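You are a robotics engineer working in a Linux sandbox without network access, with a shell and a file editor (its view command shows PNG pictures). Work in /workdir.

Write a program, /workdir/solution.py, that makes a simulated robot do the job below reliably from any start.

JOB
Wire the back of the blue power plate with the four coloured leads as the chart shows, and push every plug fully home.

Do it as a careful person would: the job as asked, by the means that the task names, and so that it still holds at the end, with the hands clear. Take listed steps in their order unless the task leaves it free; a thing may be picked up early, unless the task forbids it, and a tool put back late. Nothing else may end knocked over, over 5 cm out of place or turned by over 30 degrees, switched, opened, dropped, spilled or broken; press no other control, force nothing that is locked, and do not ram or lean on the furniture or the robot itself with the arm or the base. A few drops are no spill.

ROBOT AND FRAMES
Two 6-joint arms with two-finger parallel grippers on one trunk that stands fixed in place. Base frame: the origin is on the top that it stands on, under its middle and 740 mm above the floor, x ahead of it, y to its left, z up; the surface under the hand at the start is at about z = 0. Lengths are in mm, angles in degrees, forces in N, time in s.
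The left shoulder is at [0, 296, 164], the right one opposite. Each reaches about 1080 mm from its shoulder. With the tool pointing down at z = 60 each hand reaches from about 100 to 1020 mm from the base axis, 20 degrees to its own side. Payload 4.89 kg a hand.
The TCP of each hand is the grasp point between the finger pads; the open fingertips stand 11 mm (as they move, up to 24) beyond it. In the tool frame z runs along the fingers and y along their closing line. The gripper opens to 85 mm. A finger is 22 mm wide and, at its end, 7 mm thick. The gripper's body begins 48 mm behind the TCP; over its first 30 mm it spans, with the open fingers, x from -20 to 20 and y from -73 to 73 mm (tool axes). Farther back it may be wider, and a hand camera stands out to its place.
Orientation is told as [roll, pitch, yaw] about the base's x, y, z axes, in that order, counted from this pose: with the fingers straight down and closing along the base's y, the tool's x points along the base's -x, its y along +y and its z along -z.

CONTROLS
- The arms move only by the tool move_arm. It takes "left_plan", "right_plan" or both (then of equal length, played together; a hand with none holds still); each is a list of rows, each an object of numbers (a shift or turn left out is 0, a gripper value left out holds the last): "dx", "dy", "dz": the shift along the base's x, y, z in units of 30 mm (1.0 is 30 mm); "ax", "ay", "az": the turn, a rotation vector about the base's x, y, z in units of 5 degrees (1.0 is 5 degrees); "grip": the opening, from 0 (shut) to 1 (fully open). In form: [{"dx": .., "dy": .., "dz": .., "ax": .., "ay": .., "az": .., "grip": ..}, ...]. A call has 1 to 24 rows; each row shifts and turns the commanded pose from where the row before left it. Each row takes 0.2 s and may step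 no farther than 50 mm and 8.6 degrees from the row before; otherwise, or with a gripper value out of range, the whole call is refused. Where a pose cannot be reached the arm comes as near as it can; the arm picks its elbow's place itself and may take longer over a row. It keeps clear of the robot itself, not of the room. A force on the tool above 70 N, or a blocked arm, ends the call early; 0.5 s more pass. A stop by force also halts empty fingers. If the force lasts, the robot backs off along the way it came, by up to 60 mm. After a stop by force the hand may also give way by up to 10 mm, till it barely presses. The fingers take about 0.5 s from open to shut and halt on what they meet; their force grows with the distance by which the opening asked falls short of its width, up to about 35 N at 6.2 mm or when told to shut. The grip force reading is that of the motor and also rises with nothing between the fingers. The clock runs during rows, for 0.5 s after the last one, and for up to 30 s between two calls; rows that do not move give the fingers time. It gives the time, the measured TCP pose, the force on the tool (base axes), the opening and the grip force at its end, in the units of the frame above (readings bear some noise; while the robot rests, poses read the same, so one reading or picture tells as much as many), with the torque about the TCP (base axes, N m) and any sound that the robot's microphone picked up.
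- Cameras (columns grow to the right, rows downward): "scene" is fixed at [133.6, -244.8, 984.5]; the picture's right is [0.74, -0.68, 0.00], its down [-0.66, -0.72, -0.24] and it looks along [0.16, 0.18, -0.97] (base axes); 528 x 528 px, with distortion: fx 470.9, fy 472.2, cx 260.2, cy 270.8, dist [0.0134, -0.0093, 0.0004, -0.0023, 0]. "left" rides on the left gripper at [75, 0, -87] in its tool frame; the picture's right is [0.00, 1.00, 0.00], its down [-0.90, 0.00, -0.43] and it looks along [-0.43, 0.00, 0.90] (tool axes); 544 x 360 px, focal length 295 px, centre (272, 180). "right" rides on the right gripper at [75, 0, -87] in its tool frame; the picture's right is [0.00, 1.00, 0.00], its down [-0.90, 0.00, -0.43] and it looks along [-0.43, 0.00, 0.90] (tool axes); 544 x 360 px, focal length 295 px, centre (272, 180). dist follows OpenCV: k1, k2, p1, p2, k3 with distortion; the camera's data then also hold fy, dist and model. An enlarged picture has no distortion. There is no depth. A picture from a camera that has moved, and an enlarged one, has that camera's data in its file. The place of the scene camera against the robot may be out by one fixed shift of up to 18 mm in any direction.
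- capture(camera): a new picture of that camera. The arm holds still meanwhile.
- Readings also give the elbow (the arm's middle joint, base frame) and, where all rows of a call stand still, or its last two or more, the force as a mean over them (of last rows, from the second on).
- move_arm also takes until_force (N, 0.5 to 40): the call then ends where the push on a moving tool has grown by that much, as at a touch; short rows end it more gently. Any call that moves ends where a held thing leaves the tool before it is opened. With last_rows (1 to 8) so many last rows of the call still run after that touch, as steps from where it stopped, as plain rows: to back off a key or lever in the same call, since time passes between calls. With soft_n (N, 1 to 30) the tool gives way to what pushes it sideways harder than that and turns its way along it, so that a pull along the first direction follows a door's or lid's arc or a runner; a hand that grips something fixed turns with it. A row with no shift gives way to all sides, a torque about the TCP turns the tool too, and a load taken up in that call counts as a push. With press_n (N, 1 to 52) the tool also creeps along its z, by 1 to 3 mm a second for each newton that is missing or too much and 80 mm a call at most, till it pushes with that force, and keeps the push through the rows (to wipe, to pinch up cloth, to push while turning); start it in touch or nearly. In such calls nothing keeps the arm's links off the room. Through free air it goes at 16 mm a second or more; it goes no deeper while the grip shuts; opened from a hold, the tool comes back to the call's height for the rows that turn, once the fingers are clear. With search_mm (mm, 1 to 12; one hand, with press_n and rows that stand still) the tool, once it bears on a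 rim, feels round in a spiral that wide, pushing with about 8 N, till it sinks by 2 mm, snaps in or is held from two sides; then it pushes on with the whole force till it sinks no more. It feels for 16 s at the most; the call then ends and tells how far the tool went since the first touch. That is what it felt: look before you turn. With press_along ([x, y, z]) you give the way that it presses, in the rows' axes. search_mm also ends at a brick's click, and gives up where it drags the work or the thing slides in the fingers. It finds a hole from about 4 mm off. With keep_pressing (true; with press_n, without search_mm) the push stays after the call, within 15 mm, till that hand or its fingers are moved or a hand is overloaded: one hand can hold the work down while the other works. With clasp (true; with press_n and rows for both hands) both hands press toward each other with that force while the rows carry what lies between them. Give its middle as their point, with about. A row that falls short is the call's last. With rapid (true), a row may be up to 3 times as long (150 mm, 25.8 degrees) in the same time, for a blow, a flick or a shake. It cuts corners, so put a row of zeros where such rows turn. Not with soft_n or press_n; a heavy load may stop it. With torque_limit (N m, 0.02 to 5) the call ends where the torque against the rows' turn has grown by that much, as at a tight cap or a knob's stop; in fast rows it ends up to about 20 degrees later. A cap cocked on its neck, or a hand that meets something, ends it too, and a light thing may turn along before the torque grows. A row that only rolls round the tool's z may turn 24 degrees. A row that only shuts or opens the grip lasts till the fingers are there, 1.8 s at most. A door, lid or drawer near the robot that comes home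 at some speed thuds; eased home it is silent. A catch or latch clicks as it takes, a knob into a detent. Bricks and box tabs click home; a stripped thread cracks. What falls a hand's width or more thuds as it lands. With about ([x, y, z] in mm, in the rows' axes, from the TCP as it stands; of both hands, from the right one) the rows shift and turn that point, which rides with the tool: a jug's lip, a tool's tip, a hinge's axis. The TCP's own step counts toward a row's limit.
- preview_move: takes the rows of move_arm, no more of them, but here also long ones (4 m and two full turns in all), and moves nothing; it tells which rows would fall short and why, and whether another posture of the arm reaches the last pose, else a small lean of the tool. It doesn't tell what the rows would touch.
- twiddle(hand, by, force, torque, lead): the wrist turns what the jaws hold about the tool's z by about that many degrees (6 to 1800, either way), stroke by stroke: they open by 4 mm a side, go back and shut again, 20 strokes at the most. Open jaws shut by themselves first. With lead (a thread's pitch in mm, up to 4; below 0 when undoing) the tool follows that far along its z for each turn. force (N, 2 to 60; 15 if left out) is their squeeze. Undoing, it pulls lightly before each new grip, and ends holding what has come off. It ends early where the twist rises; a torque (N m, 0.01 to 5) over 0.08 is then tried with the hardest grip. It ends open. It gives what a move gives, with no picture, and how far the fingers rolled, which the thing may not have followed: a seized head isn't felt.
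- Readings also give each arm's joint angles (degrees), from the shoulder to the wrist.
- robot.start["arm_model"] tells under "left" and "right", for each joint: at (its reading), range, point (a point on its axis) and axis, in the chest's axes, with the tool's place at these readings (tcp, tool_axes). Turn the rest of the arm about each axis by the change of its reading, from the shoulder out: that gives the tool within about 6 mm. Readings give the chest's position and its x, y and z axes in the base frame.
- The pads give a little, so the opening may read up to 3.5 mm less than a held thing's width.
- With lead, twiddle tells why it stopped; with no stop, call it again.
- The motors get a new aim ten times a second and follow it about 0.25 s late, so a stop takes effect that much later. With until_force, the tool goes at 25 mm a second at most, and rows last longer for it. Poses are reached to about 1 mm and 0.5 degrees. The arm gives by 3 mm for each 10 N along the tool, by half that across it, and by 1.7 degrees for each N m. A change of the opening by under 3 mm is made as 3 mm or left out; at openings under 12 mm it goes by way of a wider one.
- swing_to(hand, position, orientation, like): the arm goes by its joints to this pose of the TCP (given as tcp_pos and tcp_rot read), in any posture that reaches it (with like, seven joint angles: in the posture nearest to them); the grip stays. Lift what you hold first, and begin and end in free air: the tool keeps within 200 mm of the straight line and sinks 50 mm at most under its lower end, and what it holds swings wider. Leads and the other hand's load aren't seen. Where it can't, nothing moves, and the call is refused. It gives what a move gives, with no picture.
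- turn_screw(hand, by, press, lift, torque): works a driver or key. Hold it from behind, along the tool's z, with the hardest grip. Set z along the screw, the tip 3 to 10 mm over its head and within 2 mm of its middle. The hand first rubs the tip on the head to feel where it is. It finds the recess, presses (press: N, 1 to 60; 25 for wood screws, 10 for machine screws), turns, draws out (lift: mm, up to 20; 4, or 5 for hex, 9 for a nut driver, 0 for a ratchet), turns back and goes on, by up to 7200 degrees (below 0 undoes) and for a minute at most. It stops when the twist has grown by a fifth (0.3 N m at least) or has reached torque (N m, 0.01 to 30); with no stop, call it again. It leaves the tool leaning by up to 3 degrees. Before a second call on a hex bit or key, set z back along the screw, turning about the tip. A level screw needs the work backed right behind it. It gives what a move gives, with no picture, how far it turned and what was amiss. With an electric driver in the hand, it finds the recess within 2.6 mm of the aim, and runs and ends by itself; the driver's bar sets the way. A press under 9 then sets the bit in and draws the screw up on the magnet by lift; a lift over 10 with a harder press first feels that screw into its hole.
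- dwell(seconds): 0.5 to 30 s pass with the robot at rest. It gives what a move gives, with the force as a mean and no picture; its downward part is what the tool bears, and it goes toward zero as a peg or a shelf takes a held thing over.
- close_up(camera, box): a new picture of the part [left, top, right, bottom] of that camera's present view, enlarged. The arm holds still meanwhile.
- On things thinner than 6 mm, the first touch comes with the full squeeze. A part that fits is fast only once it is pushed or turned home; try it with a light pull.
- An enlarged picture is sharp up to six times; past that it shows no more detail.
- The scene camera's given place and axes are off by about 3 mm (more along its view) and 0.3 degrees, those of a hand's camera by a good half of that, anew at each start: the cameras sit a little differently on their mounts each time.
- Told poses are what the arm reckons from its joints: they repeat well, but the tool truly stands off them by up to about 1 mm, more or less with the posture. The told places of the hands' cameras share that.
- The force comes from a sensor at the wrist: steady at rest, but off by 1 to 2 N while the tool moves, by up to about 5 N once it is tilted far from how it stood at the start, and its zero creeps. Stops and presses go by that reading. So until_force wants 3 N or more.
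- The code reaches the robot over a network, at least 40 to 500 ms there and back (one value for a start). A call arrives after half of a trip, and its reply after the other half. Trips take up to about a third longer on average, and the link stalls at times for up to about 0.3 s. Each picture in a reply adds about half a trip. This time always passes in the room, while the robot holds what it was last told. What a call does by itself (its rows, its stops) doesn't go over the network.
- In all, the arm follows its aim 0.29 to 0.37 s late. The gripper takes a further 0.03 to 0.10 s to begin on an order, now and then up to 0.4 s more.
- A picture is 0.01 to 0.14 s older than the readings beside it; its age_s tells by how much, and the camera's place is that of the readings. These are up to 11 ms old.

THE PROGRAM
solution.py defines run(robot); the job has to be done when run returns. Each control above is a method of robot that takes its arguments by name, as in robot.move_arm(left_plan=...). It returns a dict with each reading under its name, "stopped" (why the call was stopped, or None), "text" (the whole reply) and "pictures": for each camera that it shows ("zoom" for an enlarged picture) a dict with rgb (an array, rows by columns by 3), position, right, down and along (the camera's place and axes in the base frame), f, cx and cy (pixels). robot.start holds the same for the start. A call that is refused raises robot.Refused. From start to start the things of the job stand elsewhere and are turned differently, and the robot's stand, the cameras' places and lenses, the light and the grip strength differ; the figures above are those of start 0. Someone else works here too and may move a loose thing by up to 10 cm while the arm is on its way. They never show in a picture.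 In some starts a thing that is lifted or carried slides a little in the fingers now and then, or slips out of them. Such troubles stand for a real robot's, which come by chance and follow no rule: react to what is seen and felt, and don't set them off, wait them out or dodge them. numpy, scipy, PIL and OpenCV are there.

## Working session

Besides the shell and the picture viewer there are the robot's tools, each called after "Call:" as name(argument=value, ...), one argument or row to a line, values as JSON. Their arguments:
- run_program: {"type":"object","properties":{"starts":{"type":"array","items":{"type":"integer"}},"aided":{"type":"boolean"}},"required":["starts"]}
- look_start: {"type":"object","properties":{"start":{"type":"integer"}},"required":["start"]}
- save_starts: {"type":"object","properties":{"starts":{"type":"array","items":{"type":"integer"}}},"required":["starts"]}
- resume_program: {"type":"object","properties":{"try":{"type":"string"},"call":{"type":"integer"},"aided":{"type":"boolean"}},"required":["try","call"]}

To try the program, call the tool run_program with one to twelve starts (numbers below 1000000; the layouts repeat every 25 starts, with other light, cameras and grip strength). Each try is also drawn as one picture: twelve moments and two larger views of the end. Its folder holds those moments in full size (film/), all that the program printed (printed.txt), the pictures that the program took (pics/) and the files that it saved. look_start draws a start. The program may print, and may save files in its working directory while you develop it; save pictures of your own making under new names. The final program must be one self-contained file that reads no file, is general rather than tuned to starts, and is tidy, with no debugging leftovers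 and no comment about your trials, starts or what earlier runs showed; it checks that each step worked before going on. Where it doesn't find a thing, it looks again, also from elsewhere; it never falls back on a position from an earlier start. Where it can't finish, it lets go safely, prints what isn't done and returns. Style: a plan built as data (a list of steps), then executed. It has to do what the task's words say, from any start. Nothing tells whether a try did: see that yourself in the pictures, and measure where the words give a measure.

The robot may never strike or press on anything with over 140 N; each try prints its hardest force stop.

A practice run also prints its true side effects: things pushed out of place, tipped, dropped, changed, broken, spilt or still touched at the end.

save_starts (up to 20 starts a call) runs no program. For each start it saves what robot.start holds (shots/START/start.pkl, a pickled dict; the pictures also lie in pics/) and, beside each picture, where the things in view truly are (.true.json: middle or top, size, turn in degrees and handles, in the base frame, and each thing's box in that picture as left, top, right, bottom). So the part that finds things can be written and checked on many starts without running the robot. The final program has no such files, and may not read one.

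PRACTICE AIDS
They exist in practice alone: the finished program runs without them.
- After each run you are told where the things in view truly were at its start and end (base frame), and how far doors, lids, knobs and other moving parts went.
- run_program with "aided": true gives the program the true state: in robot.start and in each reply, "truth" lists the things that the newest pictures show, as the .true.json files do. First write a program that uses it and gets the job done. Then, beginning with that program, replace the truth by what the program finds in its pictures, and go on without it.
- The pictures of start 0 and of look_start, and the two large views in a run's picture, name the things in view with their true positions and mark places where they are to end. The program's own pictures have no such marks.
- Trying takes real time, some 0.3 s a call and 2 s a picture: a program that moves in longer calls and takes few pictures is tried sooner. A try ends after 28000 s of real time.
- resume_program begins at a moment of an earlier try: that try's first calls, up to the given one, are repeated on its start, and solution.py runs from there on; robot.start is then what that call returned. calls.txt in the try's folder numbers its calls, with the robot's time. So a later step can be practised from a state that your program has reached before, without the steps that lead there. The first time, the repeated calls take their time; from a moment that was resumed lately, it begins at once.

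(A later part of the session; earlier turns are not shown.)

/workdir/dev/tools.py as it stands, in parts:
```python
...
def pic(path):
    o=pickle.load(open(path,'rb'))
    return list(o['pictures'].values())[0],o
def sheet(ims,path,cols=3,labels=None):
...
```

```bash
cd /workdir; cat dev/m3_view.py dev/m4_plug.py
```

```text
# ---------------------------------------------------------------- pictures

WOOD_CHROMA = np.array([0.175, 0.29])       # log(R/G), log(G/B) of the bench in neutral light


def ramp(value, low, high):
    return np.clip((value - low) / (high - low), 0.0, 1.0)


def disk(radius):
    size = 2 * max(1, int(round(radius))) + 1
    return cv2.getStructuringElement(cv2.MORPH_ELLIPSE, (size, size))


def box_corners(low, high):
    return np.array([[x, y, z] for x in (low[0], high[0]) for y in (low[1], high[1]) for z in (low[2], high[2])], float)


def chroma_of(rgb):
    level = np.log(rgb.astype(np.float32) + 4)
    return np.dstack([level[..., 0] - level[..., 1], level[..., 1] - level[..., 2]])


def finger_reach(opening):
    """How far the fingertips stand beyond the TCP."""
    return 24.0 - 57.0 + np.sqrt(57.0 ** 2 - (opening / 2 - 5.6) ** 2)


class View:
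    """A picture with the pose of its camera (axes: right, down, along) and its colour cast."""

    def __init__(self, rgb, camera, focal, centre, cast=(0.0, 0.0), hidden=None):
        self.rgb, self.camera, self.focal, self.cast = rgb, camera, focal, np.array(cast, np.float32)
        self.centre = np.array(centre, float)
        self.hidden = np.zeros(rgb.shape[:2], np.uint8) if hidden is None else hidden

    def project(self, points):
        local = (np.asarray(points, float) - self.camera[:3, 3]) @ self.camera[:3, :3]
        return self.centre + self.focal * local[..., :2] / np.maximum(local[..., 2:], 5.0)

    def rays(self, pixels):
        local = (np.asarray(pixels, float) - self.centre) / self.focal
        return unit(local @ self.camera[:3, :2].T + self.camera[:3, 2])

    def on_level(self, pixels, height):
        rays = self.rays(pixels)
        return self.camera[:3, 3] + rays * (height - self.camera[2, 3]) / np.minimum(rays[..., 2:], -1e-3)

    def scale(self, point):
        """Pixels per mm at this point."""
        return self.focal / max(5.0, float((point - self.camera[:3, 3]) @ self.camera[:3, 2]))

    def sample(self, image, pixels, outside=0.0):
        grid = np.asarray(pixels, np.float32)
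        values = cv2.remap(image.astype(np.float32, copy=False), grid.reshape(len(grid), -1, 2), None,
                           cv2.INTER_LINEAR, borderValue=(outside,) * 3)
        return values.reshape(grid.shape[:-1] + image.shape[2:])

    def shows(self, points):
        return self.sample(self.hidden, self.project(np.atleast_2d(points)), 1.0) < 0.5

    def paint(self, mask, points, value=1):
        """Fill the outline of a convex body."""
        outline = cv2.convexHull(np.round(self.project(points) * 8).astype(np.int32))
        return cv2.fillConvexPoly(mask, outline, value, shift=3)

    def hide_fingers(self, tcp, opening):
        tip, gap = finger_reach(opening), opening / 2
        for side in (-1, 1):
            for low, high in (((-11.5, gap - 1.2, tip - 38), (11.5, gap + 8, tip + 0.5)),
                              ((-9, gap + 6, tip - 40), (9, gap + 14.5, tip - 5)),
                              ((-16, gap - 2, tip - 58), (16, gap + 35, tip - 37)),
                              ((-20, min(gap, 12), -90), (20, 75, -36 if opening < 45 else -46))):
                self.paint(self.hidden, apply(tcp, box_corners(low, high) * [1, side, 1]))

    def crop(self, point, radius, scale):
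        """The part around a point, resampled to so many pixels per mm."""
        factor, size = scale / self.scale(point), int(2 * radius * scale)
        offset = size / 2 - factor * self.project(point)
        warp = np.array([[factor, 0, offset[0]], [0, factor, offset[1]]])
        rgb = cv2.GaussianBlur(self.rgb, (0, 0), max(0.6, 0.6 / factor))
        return View(cv2.warpAffine(rgb, warp, (size, size), borderMode=cv2.BORDER_REPLICATE), self.camera,
                    self.focal * factor, self.centre * factor + offset, self.cast,
                    cv2.warpAffine(self.hidden, warp, (size, size), flags=cv2.INTER_NEAREST, borderValue=1))

    def mask(self, colour):
        """How much each pixel looks like the named material, from 0 to 1."""
        warm, gold = np.moveaxis(chroma_of(self.rgb) - self.cast, 2, 0)
        light = self.rgb.max(axis=2).astype(np.float32)
        if colour == "red":
            return ramp(warm, 0.5, 0.75) * ramp(warm - gold, 0.35, 0.55)
        if colour == "green":
            return ramp(warm, -0.1, -0.35) * ramp(gold, -0.05, 0.15)
        if colour == "yellow":
            return ramp(gold, 0.45, 0.7) * ramp(warm, 0.6, 0.45) * ramp(warm, -0.25, -0.1)
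        if colour == "brass":
            return ramp(gold, 0.1, 0.25) * ramp(warm, 0.55, 0.35) * ramp(warm, -0.25, -0.1)
        if colour == "blue":
            return ramp(gold, -0.3, -0.5) * ramp(warm + gold, -0.6, -0.8)
        grey = ramp(np.abs(warm + gold + 0.04), 0.36, 0.2) * ramp(np.abs(warm - gold), 0.4, 0.25)
        if colour == "white":
            return grey * ramp(light, 120, 160)
        brown = ramp(np.abs(warm - 0.19), 0.16, 0.1) * ramp(np.abs(gold - 0.3), 0.19, 0.13)
        window = (len(light) // 3,) * 2
        bench = cv2.blur(light * (brown + 0.01), window) / cv2.blur(brown + 0.01, window)
        dark = ramp(light / (bench + 1), 0.45, 0.33) * ramp(np.hypot(warm - 0.1, gold - 0.15), 0.45, 0.3)
        if colour == "wood":
            return brown * (1 - dark)
        return np.maximum(grey * ramp(light, 175, 135), dark)


def triangulate(views, pixels, near):
    """The point closest to the rays through these pixels, drawn weakly toward a guess."""
    matrix, vector = 1e-3 * np.eye(3), 1e-3 * np.asarray(near, float)
    for view, pixel in zip(views, pixels):
        ray = view.rays(pixel)
        across = np.eye(3) - np.outer(ray, ray)
        matrix, vector = matrix + across, vector + across @ view.camera[:3, 3]
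    return np.linalg.solve(matrix, vector)


# ---------------------------------------------------------------- plugs
# A plug's frame sits in the middle of its body: x runs out along the pin, y out along the boot.

BODY = np.array([9.0, 7.0, 6.0])            # half sizes
PIN_TIP = np.array([19.0, 0.0, 0.0])
BOOT_X, BOOT_RADIUS = -1.0, 3.0


def plug_parts():
    ring = np.array([heading(a)[:2] for a in range(0, 360, 20)])
    rounding = 1.3 * unit([[1, 0, 0], [0, 1, 0], [0, 0, 1], [1, 1, 0], [1, 0, 1], [0, 1, 1], [1, 1, 1]])

    def sleeve(radius, stations):
        return np.array([[BOOT_X + radius * c, y, radius * s] for y in stations for c, s in ring])

    return {"body": np.vstack([sign * (BODY - 1.3 + rounding) for sign in box_corners((-1, -1, -1), (1, 1, 1))]),
            "boot": sleeve(BOOT_RADIUS, (7.0, 12.0)),
            "pin": np.array([[x, r * c, r * s] for x, r in ((9, 2.0), (17.6, 2.0), (19, 1.0)) for c, s in ring]),
            "cord": sleeve(2.2, (12.0, 15.0))}


PARTS = plug_parts()
FLAT_TURNS = [turn(a * UP) @ turn([flip, 0, 0]) for a in range(0, 360, 15) for flip in (0, 180)]
ANY_TURNS = [turn(a * UP) @ turn([0, dip, 0]) @ turn([roll, 0, 0]) for a in range(0, 360, 24)
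             for dip, step in ((0, 30), (30, 36), (-30, 36), (60, 60), (-60, 60), (90, 360), (-90, 360))
             for roll in range(0, 360, step)]


class Plug:
    """A plug as it was seen: its pose, and which share of each part's outline showed in the pictures."""

    def __init__(self, colour, frame, shown):
        self.colour, self.frame, self.shown = colour, frame, shown
        self.position = frame[:3, 3]
        self.lowest = apply(frame, np.vstack([PARTS["body"], PARTS["pin"]]))[:, 2].min()
        self.score = (0.45 * shown["body"] + 0.2 * shown["boot"] + 0.2 * shown["pin"] + 0.15 * shown["colour"]
                      - 0.2 * ramp(self.lowest, -3, -12))


class Patch:
    """The part of a picture around a plug, prepared for matching the plug's outline."""

    SCALE = 5.0

    def __init__(self, view, colour, point):
        self.view, self.coarse = view.crop(point, 36, self.SCALE), view.crop(point, 36, 1.25)
        self.mask = self.view.mask(colour)
        self.coarse_mask = np.where(self.coarse.hidden, 0.5, self.coarse.mask(colour)).astype(np.float32)
        self.tone = np.log(self.view.rgb.astype(np.float32) + 25)
        self.hidden = self.view.hidden.astype(np.float32)

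    def blob(self):
        """The pixel in the middle of the nearest area of this colour that is thicker than a cord."""
        solid = ((self.mask > 0.5) & (self.view.hidden == 0)).astype(np.uint8)
        for gap in (2.4,):
            thick = cv2.morphologyEx(solid, cv2.MORPH_CLOSE, disk(gap * self.SCALE))
            thick = cv2.morphologyEx(thick, cv2.MORPH_OPEN, disk(4.6 * self.SCALE))
            middles = cv2.connectedComponentsWithStats(thick)[3][1:]
            if len(middles):
                return middles[np.argmin(np.linalg.norm(middles - len(solid) / 2, axis=1))]
        return None

    def overlap(self, frame):
        shape = np.zeros(self.coarse_mask.shape, np.uint8)
        self.coarse.paint(shape, apply(frame, np.vstack([PARTS["boot"], PARTS["cord"]])), 2)
        self.coarse.paint(shape, apply(frame, PARTS["body"]))
        return float((shape * (self.coarse_mask - 0.5)).sum())

    def outline(self, frame):
        """Points on the visible outline with their outward normals in the picture and their part's name."""
        hulls = {}
        for name, points in PARTS.items():
            points = apply(frame, points)
            pixels = self.view.project(points)
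            order = cv2.convexHull(pixels.astype(np.float32), returnPoints=False)[:, 0]
            edges = np.roll(pixels[order], -1, axis=0) - pixels[order]
            hulls[name] = points[order], pixels[order], edges, unit(edges[:, ::-1] * [1, -1])
        found = []
        for name in ("body", "boot", "pin"):
            corners, _, edges, normals = hulls[name]
            run = np.concatenate([[0], np.cumsum(np.linalg.norm(edges, axis=1))])
            along = np.interp(np.arange(2, run[-1], self.SCALE), run, np.arange(len(run)))
            edge, part = along.astype(int), (along % 1)[:, None]
            points = corners[edge] * (1 - part) + corners[(edge + 1) % len(corners)] * part
            pixels = self.view.project(points)
            free = self.view.sample(self.hidden, pixels + 2 * normals[edge], 1.0) < 0.1
            for other, (_, their_pixels, _, their_normals) in hulls.items():
                if other != name:
                    free &= (pixels @ their_normals.T - (their_pixels * their_normals).sum(axis=1)).max(axis=1) > 1.5
            found.append((points[free], normals[edge][free], np.full(free.sum(), name, "U4")))
        return [np.concatenate(column) for column in zip(*found)]

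    def edges(self, frame, span):
        """For each outline point, how far along its normal the best edge lies (pixels) and how clear it is."""
        points, normals, names = self.outline(frame)
        if not len(points):
            return points, normals, names, np.zeros(0), np.zeros(0)
        half = max(2, int(round(span * self.SCALE)))
        steps = np.arange(-half - 4, half + 5)
        pixels = self.view.project(points)[:, None] + steps[None, :, None] * normals[:, None]
        aside = 1.5 * normals[:, None, ::-1] * [1, -1]
        tone = (self.view.sample(self.tone, pixels + aside) + self.view.sample(self.tone, pixels - aside)) / 2
        mask = self.view.sample(self.mask, pixels)
        step = np.linalg.norm(tone[:, 4:-2] - tone[:, 2:-4], axis=2)
        sided = (0.15 + 0.85 * mask[:, :-6]) * (1 - 0.5 * mask[:, 6:])
        sided[names == "pin"] = 1.0
        step[self.view.sample(self.hidden, pixels, 1.0)[:, 3:-3] > 0.1] = 0.0
        strength = np.sqrt(step) * sided
        weighed = strength * np.exp(-0.5 * (steps[3:-3] / (1.2 * half)) ** 2)
        best, rows = 1 + weighed[:, 1:-1].argmax(axis=1), np.arange(len(points))
        before, peak, after = (strength[rows, best + k] for k in (-1, 0, 1))
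        offset = steps[3:-3][best] + np.clip(0.5 * (after - before) / np.maximum(2 * peak - before - after, 1e-3), -0.5, 0.5)
        return points, normals, names, offset, ramp(step[rows, best], 0.04, 0.2) * sided[rows, best]


def refine_plug(patches, colour, frame, spans, stiffness=(0.03, 3.0)):
    """Gauss-Newton fit of the outline to the edges, held weakly (per mm, per radian) to where it began.

    Each picture may also slide a little, since the cameras' places are not known exactly.
    """
    start, slides = frame, np.zeros((len(patches), 3))
    hold = np.concatenate([np.repeat(stiffness, 3), np.full(slides.size, 4.0)])
    damping = np.concatenate([np.repeat([0.3, 20.0], 3), np.zeros(slides.size)])
    for span in spans:
        matrix = np.diag(hold + span * damping)
        vector = hold * np.concatenate([start[:3, 3] - frame[:3, 3], np.radians(turn_between(frame, start)), -slides.ravel()])
        for k, patch in enumerate(patches):
            points, normals, _, offset, clear = patch.edges(shifted(frame, slides[k]), span)
            camera = patch.view.camera
            local = (points - camera[:3, 3]) @ camera[:3, :3]
            push = np.column_stack([normals, -(normals * local[:, :2]).sum(axis=1) / local[:, 2]]) @ camera[:3, :3].T
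            slope = np.zeros((len(points), len(hold)))
            slope[:, :3] = slope[:, 6 + 3 * k:9 + 3 * k] = push
            slope[:, 3:6] = np.cross(points - frame[:3, 3], push)
            error = offset / patch.SCALE
            weight = clear / (1 + (error / (0.1 + 0.3 * span)) ** 2)
            matrix, vector = matrix + slope.T @ (slope * weight[:, None]), vector + slope.T @ (weight * error)
        change = np.linalg.solve(matrix, vector)
        frame = pose(frame[:3, 3] + change[:3], turn(np.degrees(change[3:6])) @ frame[:3, :3])
        slides = slides + change[6:].reshape(-1, 3)
    return judge_plug(patches, colour, frame, slides)


def judge_plug(patches, colour, frame, slides):
    edges = [patch.edges(shifted(frame, slide), 0.4) for patch, slide in zip(patches, slides)]
    names, clear = (np.concatenate([e[k] for e in edges]) for k in (2, 4))
    shown = {}
    for name, usual in (("body", 20), ("boot", 9), ("pin", 19)):
        count = (names == name).sum()
        missing = max(0, usual * len(patches) - count)
        shown[name] = (clear[names == name].sum() + 0.25 * missing) / (count + missing)
    inner = apply(frame, np.vstack([box_corners(-BODY * k, BODY * k) for k in (0.35, 0.75)]))
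    seen = np.concatenate([p.view.sample(p.mask, p.view.project(inner))[p.view.shows(inner)] for p in patches])
    shown["colour"] = seen.sum() / (len(seen) + 0.5)
    return Plug(colour, frame, shown)


def track_plug(views, colour, frame, stiffness=(0.03, 3.0)):
    """The plug's pose, where it is known to within a few mm."""
    patches = [Patch(view, colour, frame[:3, 3]) for view in views]
    fits = [refine_plug(patches, colour, frame, spans + (1.2, 0.8, 0.5, 0.5), stiffness) for spans in ((), (4, 3, 2))]
    return max(fits, key=lambda plug: plug.score)


def fit_plug(views, colour, near):
    """The pose of the plug near a point, whichever way it is turned; None if nothing is there."""
    patches = [Patch(view, colour, near) for view in views]
    blobs = [(patch, patch.blob()) for patch in patches]
    patches, pixels = [p for p, blob in blobs if blob is not None], [blob for _, blob in blobs if blob is not None]
    if not patches:
        return None
    middle = triangulate([p.view for p in patches], pixels, patches[0].view.on_level(pixels[0], near[2]))
    starts = []
    for turns, most in ((FLAT_TURNS, 4), (ANY_TURNS, 16)):
        frames = [pose(middle, axes) for axes in turns]
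        for frame in sorted(frames, key=lambda frame: -sum(patch.overlap(frame) for patch in patches)):
            if len(starts) < most and all(np.trace(frame[:3, :3].T @ other[:3, :3]) < 2.6 for other in starts):
                starts.append(frame)
    rough = [refine_plug(patches, colour, frame, (3, 2, 1.5, 1, 0.7)) for frame in starts]
    rough.sort(key=lambda plug: -plug.score)
    twins = [plug.frame for plug in rough[:4]] + [rough[0].frame @ pose(axes=turn([0, a, 0])) for a in range(45, 360, 45)]
    return max((refine_plug(patches, colour, frame, (2, 1.5, 1.2, 0.8, 0.5, 0.5)) for frame in twins), key=lambda plug: plug.score)
```

```bash
cd /workdir; cat dev/e4.py dev/e4run.py dev/e5run.py dev/load.py dev/tools.py
```

```text
import pickle
np.set_printoptions(precision=2,suppress=True)
CAM=pose([75,0,-87],Rotation.from_matrix(np.array([[0,1,0],[-0.903,0,-0.43],[-0.43,0,0.903]]).T).as_matrix())
class Bot:
    def __init__(s,robot):
        s.r=robot; s.st=dict(robot.start); s.n=0
        s.arms={h:Arm(s.st['arm_model'][h],np.array(s.st['chest position'])) for h in HANDS}
        s.aim={h:s.tcp(h) for h in HANDS}; s.truth={}
    def tcp(s,h): return pose(s.st[h+'_tcp_pos'],Rotation.from_euler('xyz',s.st[h+'_tcp_rot'],degrees=True).as_matrix()@TOOL_DOWN)
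    def upd(s,o):
        s.st.update(o)
        for t in o.get('truth') or []: s.truth[(t['name'],tuple(np.round(np.array(t['centre'])/12)))]=t
        return o
    def follow(s,h,path,grip=None,rapid=False,rest=0,**kw):
        k=2.5 if rapid else 1
        rows=[]; last=s.aim[h]; dense=[]; prev=last
        for T in path:
            n=int(max(1,np.ceil(distance(T[:3,3],prev[:3,3])/(46*k)),np.ceil(np.linalg.norm(turn_between(prev,T))/(8.2*k))))
            dense+=[blend(prev,T,(i+1)/n) for i in range(n)]; prev=T
        for T in dense:
            d=T[:3,3]-last[:3,3]; w=turn_between(last,T); last=T
            rows.append(dict(zip(['dx','dy','dz','ax','ay','az'],[float(x) for x in [*(d/30),*(w/5)]])))
        if grip is not None: rows[0]['grip']=grip/85
        rows+=[{'dx':0}]*rest
        if rapid: kw['rapid']=True
        while rows:
            o=s.upd(s.r.move_arm(**{h+'_plan':rows[:24]},**kw)); rows=rows[24:]
            if o['stopped']: print('stopped',o['stopped']); break
        T=s.tcp(h); e=T[:3,3]-last[:3,3]; w=turn_between(last,T)
        log('%.1f %s n=%d err'%(o['clock'],h,len(dense)),e,w,'F',o[h+'_ft_force'],'open',o[h+'_opening'],[l for l in o['text'].split('\n') if not l.startswith(('left','right','chest','clock'))])
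        s.aim[h]=last if np.linalg.norm(e)<3 and np.linalg.norm(w)<2 and not o['stopped'] else T
        return o
    def joint_path(s,h,A,B,rapid):
        a=s.arms[h]; q0,q1=a.joints(A),a.joints(B); k=2.5 if rapid else 1
        Ts=[a.links(q0+(q1-q0)*t)[0] for t in np.linspace(0,1,41)]
        c=np.r_[0,np.cumsum([max(distance(x[:3,3],y[:3,3])/(44*k),np.linalg.norm(turn_between(x,y))/(7.8*k)) for x,y in zip(Ts,Ts[1:])])]
        n=int(max(1,np.ceil(c[-1])))
        return [a.links(q0+(q1-q0)*t)[0] for t in np.interp(np.arange(1,n+1)/n*c[-1],c+np.arange(41)*1e-9,np.linspace(0,1,41))]
    def travel(s,h,T,z=0,rapid=True,**kw):
        A=shifted(s.aim[h],UP*max(0,z-s.aim[h][2,3])); B=shifted(T,UP*max(0,z-T[2,3]))
        path=([A] if z>s.aim[h][2,3]+1 else [])+s.joint_path(h,A,B,rapid)+([T] if z>T[2,3]+1 else [])
        return s.follow(h,path,rapid=rapid,**kw)
    def save(s,name,o):
        s.upd(o); o=dict(o); o['st']={k:v for k,v in s.st.items() if k not in('pictures','truth')}
        pickle.dump(o,open(name+'.pkl','wb'))
    def zoom(s,h,X,z,name):
        c=apply(inverse(s.tcp(h)@CAM),X); u,v=272+295.1*c[0]/c[2],180+295.1*c[1]/c[2]
        w,hh=272/z,180/z; u=np.clip(u,w,544-w); v=np.clip(v,hh,360-hh)
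        o=s.r.close_up(camera=h,box=[float(u-w),float(v-hh),float(u+w),float(v+hh)]); o['target']=np.array(X); s.save(name,o); return o
    def ok(s,h,T):
        q=s.arms[h].joints(T)
        return q is not None and 25<q[2]<140 and abs(q[5])<165
    def park(s,h):
        sg=1 if h=='left' else -1
        s.travel(h,pose([340,sg*760,400],turn([0,0,sg*20])@TOOL_DOWN),z=300)
def campose(c,along,down):
    z=unit(along); d=unit(np.array(down,float)-z*(z@down))
    return pose(c,np.c_[np.cross(d,z),d,z])@inverse(CAM)
def log(*a):
    with open('log.txt','a') as f: print(*a,file=f)
def run(robot):
    b=Bot(robot); b.upd(robot.start)
    p=robot.start['pictures']['scene']; im=p['rgb'].astype(float)
    m=(im[...,2]>1.7*im[...,0])&(im[...,2]>1.5*im[...,1])&(im[...,2]>50)
    v,u=np.nonzero(cv2.erode(m.astype(np.uint8),np.ones((2,2))))
    d=np.outer((u-p['cx'])/p['f'],p['right'])+np.outer((v-p['cy'])/p['f'],p['down'])+p['along']
    X=p['position']+d*((30-p['position'][2])/d[:,2:]); X=X[(abs(X[:,0]-350)<150)&(X[:,1]<300)]
    C=np.median(X,0); print('plate',C)
    b.park('right'); cur=None; k=0
    todo=[(C[0]+dv,C[1]+du) for du,dv in [(220,150),(220,-20),(0,-20),(0,150),(-220,150),(-220,-20)]]
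    def use(h):
        nonlocal cur
        if cur!=h:
            if cur is not None or h=='right': b.park('left' if h=='right' else 'right')
            cur=h
    for x,y in todo:
        T=campose([x,y,440],-UP,heading(0))
        hs=[h for h in ([cur] if cur else [])+list(HANDS) if b.ok(h,T) and b.arms[h].joints(T)[2]>45]
        if not hs: print('no view',x,y); continue
        use(hs[0]); b.travel(cur,T,z=300,rest=1)
        b.save('s%d'%k,robot.capture(camera=cur)); k+=1
    plugs=[t for t in b.truth.values() if 'plug' in t['name']]
    print(len(plugs)); pickle.dump(list(b.truth.values()),open('truth.pkl','wb'))
    k=0
    for t in sorted(plugs,key=lambda t:t['centre'][1]):
        X=np.array(t['centre'])
        for j,(al,dist) in enumerate([(-UP,240),(unit([0.15,0.5,-1]),250)]):
            best=None
            for h in [cur]+list(HANDS):
                for yaw in (0,40,-40,80,-80):
                    T=campose(X-al*dist,al,heading(yaw))
                    if X[0]>460 and abs(yaw)<50: T=campose(X-al*(dist+100),al,heading(yaw))
                    if b.ok(h,T): best=(h,T); break
                if best: break
            if not best: print('no view',X); continue
            use(best[0]); b.travel(cur,best[1],z=200 if distance(best[1][:2,3],b.aim[cur][:2,3])>200 else 0,rest=1)
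            b.zoom(cur,X,5,'p%d_%s_%d'%(k,t['name'].split()[0],j))
        k+=1
def run(robot):
    b=Bot(robot)
    b.travel('left',pose([420,250,420],TOOL_DOWN),z=330)
    b.travel('right',pose([420,-600,420],TOOL_DOWN),z=330)
    k=0
    for h,c,al in [('left',[400,100,520],[0,1,-0.45]),('left',[450,200,520],[-1,-0.5,-0.7]),('left',[420,250,520],[1,0.3,-0.4]),('right',[400,-500,520],[0,-1,-0.45]),('right',[450,-200,520],[-1,0.4,-0.8])]:
        al=unit(al); T=campose(c,al,UP)
        if al[0]<-0.3: T=campose(c,al,-UP)
        if b.arms[h].joints(T) is None: print('no',c); continue
        b.travel(h,T,rapid=False,rest=1); b.save('r%d'%k,robot.capture(camera=h)); k+=1
        if k==3: b.travel('left',pose([420,350,420],TOOL_DOWN),rapid=False)
    o=robot.preview_move(right_plan=[{'dx':-15,'dy':5,'dz':-10}]); print(o.keys(),o['text'])
import glob,pickle,time,sys
for _f in sorted(glob.glob('/workdir/dev/m[0-9]*_*.py')): exec(compile(open(_f).read(),_f,'exec'))
from tools import sheet,pic
np.set_printoptions(precision=2,suppress=True,linewidth=200)
def tcp_of(st,h): return pose(st[h+'_tcp_pos'],Rotation.from_euler('xyz',st[h+'_tcp_rot'],degrees=True).as_matrix()@TOOL_DOWN)
def oldview(f,cast=None):
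    p,o=pic(f); st=o['st']; h=min(HANDS,key=lambda h:distance(st[h+'_tcp_pos'],p['position']))
    if cast is None: cast=np.median(chroma_of(p['rgb'][:220]).reshape(-1,2),0)-WOOD_CHROMA
    v=View(p['rgb'],pose(p['position'],np.c_[p['right'],p['down'],p['along']]),p['f'],(p['cx']-.5,p['cy']-.5),cast)
    v.hide_fingers(tcp_of(st,h),st[h+'_opening']); v.hand=h; v.o=o
    return v
def draw(view,plug,near=None,size=200,r=24):
    P=Patch(view,plug.colour if plug else 'red',plug.position if plug else near); im=P.view.rgb.copy()
    im[P.view.hidden>0]=im[P.view.hidden>0]*0.7+np.array([0,0,70])
    if plug:
        pts,n,names,off,cl=P.edges(plug.frame,0.4)
        for q,c in zip(P.view.project(pts),cl): cv2.circle(im,tuple(np.round(q).astype(int)),1,(0,255,255) if c>0.5 else (255,0,255),-1)
    k=int((36-r)*5); im=im[k:len(im)-k,k:len(im)-k]
    return cv2.resize(im,(size,size),interpolation=cv2.INTER_AREA)
import pickle,numpy as np,cv2
from PIL import Image
def pic(path):
    o=pickle.load(open(path,'rb'))
    return list(o['pictures'].values())[0],o
def sheet(ims,path,cols=3,labels=None):
    h=max(i.shape[0] for i in ims); w=max(i.shape[1] for i in ims)
    rows=(len(ims)+cols-1)//cols
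    S=np.zeros((rows*h,cols*w,3),np.uint8)
    for k,i in enumerate(ims):
        i=np.ascontiguousarray(i).copy()
        if labels: cv2.putText(i,str(labels[k]),(4,16),0,0.55,(255,0,255),2)
        S[k//cols*h:k//cols*h+i.shape[0],k%cols*w:k%cols*w+i.shape[1]]=i
    Image.fromarray(S).save(path)
def ray(p,u,v):
    d=p['right']*(u-p['cx'])/p['f']+p['down']*(v-p['cy'])/p.get('fy',p['f'])+p['along']
    return np.array(p['position'],float),d
def onz(p,u,v,z):
    o,d=ray(p,u,v); return o+d*(z-o[2])/d[2]
def proj(p,X):
    d=np.asarray(X,float)-p['position']; z=d@p['along']
    return np.stack([p['cx']+p['f']*(d@p['right'])/z,p['cy']+p.get('fy',p['f'])*(d@p['down'])/z],-1)
def tri(rays):
    A=np.zeros((3,3)); b=np.zeros(3)
    for o,d in rays:
        d=d/np.linalg.norm(d); M=np.eye(3)-np.outer(d,d); A+=M; b+=M@o
    X=np.linalg.solve(A,b)
    return X,[np.linalg.norm(np.cross(X-o,d/np.linalg.norm(d))) for o,d in rays]
```

View /workdir/start0/pics/000_scene.png

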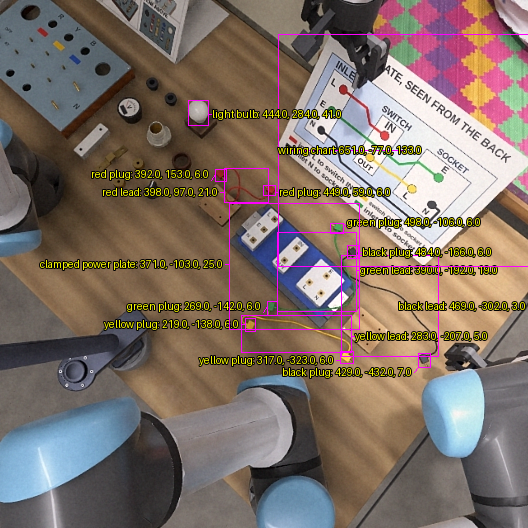

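```bash
cd /workdir; ls runs/006_start2 runs/005_start0 runs/004_start0 | head -120; ls v | head -100; cat dev/e3.py; cat dev/base.py
```

```text
runs/004_start0:
calls.txt
film.png
g0.pkl
g14.pkl
g24.pkl
g40.pkl
g85.pkl
gw.pkl
h.pkl
h2.pkl
hw.pkl
own.pkl
p0.pkl
p0_0.pkl
p0_1.pkl
p1.pkl
p1_0.pkl
p1_1.pkl
p2.pkl
p2_0.pkl
p3.pkl
p3_0.pkl
printed.txt
solution.py

runs/005_start0:
a0.pkl
a1.pkl
a2.pkl
a3.pkl
a4.pkl
a5.pkl
a6.pkl
a7.pkl
a8.pkl
a9.pkl
calls.txt
film.png
printed.txt
solution.py

runs/006_start2:
calls.txt
film.png
p0_black_0.pkl
p0_black_1.pkl
p1_yellow_0.pkl
p1_yellow_1.pkl
p2_black_0.pkl
p2_black_1.pkl
p3_yellow_0.pkl
p3_yellow_1.pkl
p4_green_0.pkl
p4_green_1.pkl
p5_green_0.pkl
p5_green_1.pkl
p6_red_0.pkl
p6_red_1.pkl
p7_red_0.pkl
p7_red_1.pkl
printed.txt
s0.pkl
s1.pkl
s2.pkl
s3.pkl
s4.pkl
s5.pkl
solution.py
truth.pkl
sc0.png
sc1.png
sc2.png
sc3.png
sc4.png
t.png
t2.png
truth.txt
def run(robot):
    b=Bot(robot); h='right'; up=np.array([0,0,1.])
    C=np.array([318.1,-316.7,6]); a=unit([0.235,-0.972,0])
    b.go('left',[400,300,300])
    R=frame(-up,-a); tip=C+a*14+up*-3.5
    b.go(h,tip+up*80,R,grip=24,rest=2)
    b.go(h,tip+up*24,R,step=15,rest=2)
    b.zoom(h,C,3,'a0')
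    b.grip(h,0)
    b.zoom(h,C,3,'a1')
    b.go(h,tip+up*80,R,step=20)
    C2=np.array([240,-230,6.]); a2=unit([0,-1,0]); R=frame(-up,-a2); tip=C2+a2*14-up*3.5
    b.go(h,tip+up*80,R)
    b.go(h,tip+up*24.5,R,step=15,rest=2)
    b.zoom(h,C2,3,'a2')
    b.grip(h,24)
    b.go(h,tip+up*80,R,step=20)
    th=np.radians(45); t=np.sin(th)*a2-np.cos(th)*up; R=frame(t,up)
    tip=C2-3.7*a2+2.8*up
    b.go(h,tip-t*64,R,rest=2)
    b.zoom(h,C2,4,'a3')
    b.go(h,tip-t*24,R,step=10,rest=2)
    b.zoom(h,C2,4,'a4')
    b.grip(h,0)
    b.zoom(h,C2,4,'a5')
    b.go(h,tip-t*24+up*120,R,step=20)
    b.zoom(h,C2+up*120,4,'a6')
    S=np.array([355.2,-91.0,51.]); a3=-up; c3=unit([0,-1,0])
    t=np.sin(th)*a3-np.cos(th)*c3; R=frame(t,c3)
    C3=S+up*(19+8); tip=C3-3.7*a3+2.8*c3
    b.go(h,tip-t*24+up*60,R)
    b.go(h,tip-t*24,R,step=15,rest=2)
    b.zoom(h,C3,4,'a7')
    b.save('a8',robot.capture(camera='scene'))
    b.save('a9',robot.capture(camera='right'))
import numpy as np, cv2, pickle, json
from scipy.spatial.transform import Rotation as Rot
np.set_printoptions(precision=2,suppress=True)
R0=np.diag([-1.,1.,-1.])
def rpy2R(r): return Rot.from_euler('xyz',r,degrees=True).as_matrix()@R0
def R2rpy(R): return Rot.from_matrix(R@R0.T).as_euler('xyz',degrees=True)
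def unit(v): v=np.array(v,float); return v/np.linalg.norm(v)
def frame(z,xdir):
    z=unit(z); x=np.array(xdir,float); x=unit(x-z*(x@z))
    return np.c_[x,np.cross(z,x),z]
CAM=np.array([75,0,-87.])
CAMR=np.array([[0,1,0],[-0.903,0,-0.43],[-0.43,0,0.903]]).T
class Bot:
    def __init__(s,robot):
        s.r=robot; s.st=dict(robot.start); s.n=0; s.log=[]
    def upd(s,o):
        s.st.update(o); return o
    def pose(s,h): return np.array(s.st[h+'_tcp_pos'],float), rpy2R(s.st[h+'_tcp_rot'])
    def go(s,h,p,R=None,grip=None,step=45,ang=8,rest=0,**kw):
        p0,Rc=s.pose(h)
        if R is None: R=Rc
        d=np.array(p,float)-p0; w=np.degrees(Rot.from_matrix(R@Rc.T).as_rotvec())
        n=int(max(1,np.ceil(np.linalg.norm(d)/step),np.ceil(np.linalg.norm(w)/ang)))
        row=dict(zip(['dx','dy','dz','ax','ay','az'],[float(x) for x in [*(d/n/30),*(w/n/5)]]))
        if grip is not None: row['grip']=grip/85
        rows=[row]*n+[{'dx':0}]*rest
        while rows:
            o=s.upd(s.r.move_arm(**{h+'_plan':rows[:24]},**kw)); rows=rows[24:]
            if o['stopped']: print('stopped',o['stopped']); break
        p1,R1=s.pose(h)
        print('%.1f go %s err'%(o['clock'],h),p1-p,np.degrees(Rot.from_matrix(R1@R.T).as_rotvec()),'F',o[h+'_ft_force'],'open',o[h+'_opening'],o[h+'_grasp_force'])
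        return o
    def grip(s,h,w,n=1):
        o=s.upd(s.r.move_arm(**{h+'_plan':[{'grip':w/85}]*n})); s.rep(h,'grip'); return o
    def rep(s,h,t=''): print(t,s.st['clock'],s.st[h+'_tcp_pos'],s.st[h+'_tcp_rot'],s.st[h+'_ft_force'],s.st[h+'_opening'],s.st[h+'_grasp_force'],s.st['stopped'],[l for l in s.st['text'].split('\n') if not l.startswith(('left','right','chest','clock'))])
    def save(s,name,o):
        o=dict(o); o['st']={k:v for k,v in s.st.items() if k!='pictures'}
        pickle.dump(o,open(name+'.pkl','wb'))
    def zoom(s,h,X,z,name):
        p,R=s.pose(h); c=(np.array(X)-p-R@CAM)@(R@CAMR); u,v=272+295.1*c[0]/c[2],180+295.1*c[1]/c[2]
        w,hh=272/z,180/z; u=np.clip(u,w,544-w); v=np.clip(v,hh,360-hh)
        o=s.r.close_up(camera=h,box=[float(u-w),float(v-hh),float(u+w),float(v+hh)]); s.save(name,o); return o
    def aim(s,h,X,along,dist,down,**kw):
        z=unit(along); d=np.array(down,float); d=unit(d-z*(d@z)); C=np.c_[np.cross(d,z),d,z]
        R=Rot.from_matrix(C@CAMR.T).as_matrix()
        return s.go(h,np.array(X)-z*dist-R@CAM,R,**kw)
```

```bash
cd /workdir/dev; python3 -c "
from tools import *
sheet([pic('../runs/006_start2/s%d.pkl'%k)[0]['rgb'] for k in (0,3,4,1,2,5)],'../v/s.png',3)
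sheet([pic('../runs/005_start0/a%d.pkl'%k)[0]['rgb'] for k in (0,1,2,3,4,5,6,7,9)],'../v/a.png',3)
"; cat ../runs/006_start2/truth.txt | head -60; cat ../runs/005_start0/calls.txt | head
```

```text
1 2.4 s move_arm
2 5.7 s move_arm
3 7.8 s move_arm
4 8.1 s close_up
5 9.5 s move_arm
6 9.8 s close_up
7 11.4 s move_arm
8 12.9 s move_arm
9 15.1 s move_arm
10 15.3 s close_upcat: ../runs/006_start2/truth.txt: No such file or directory
```

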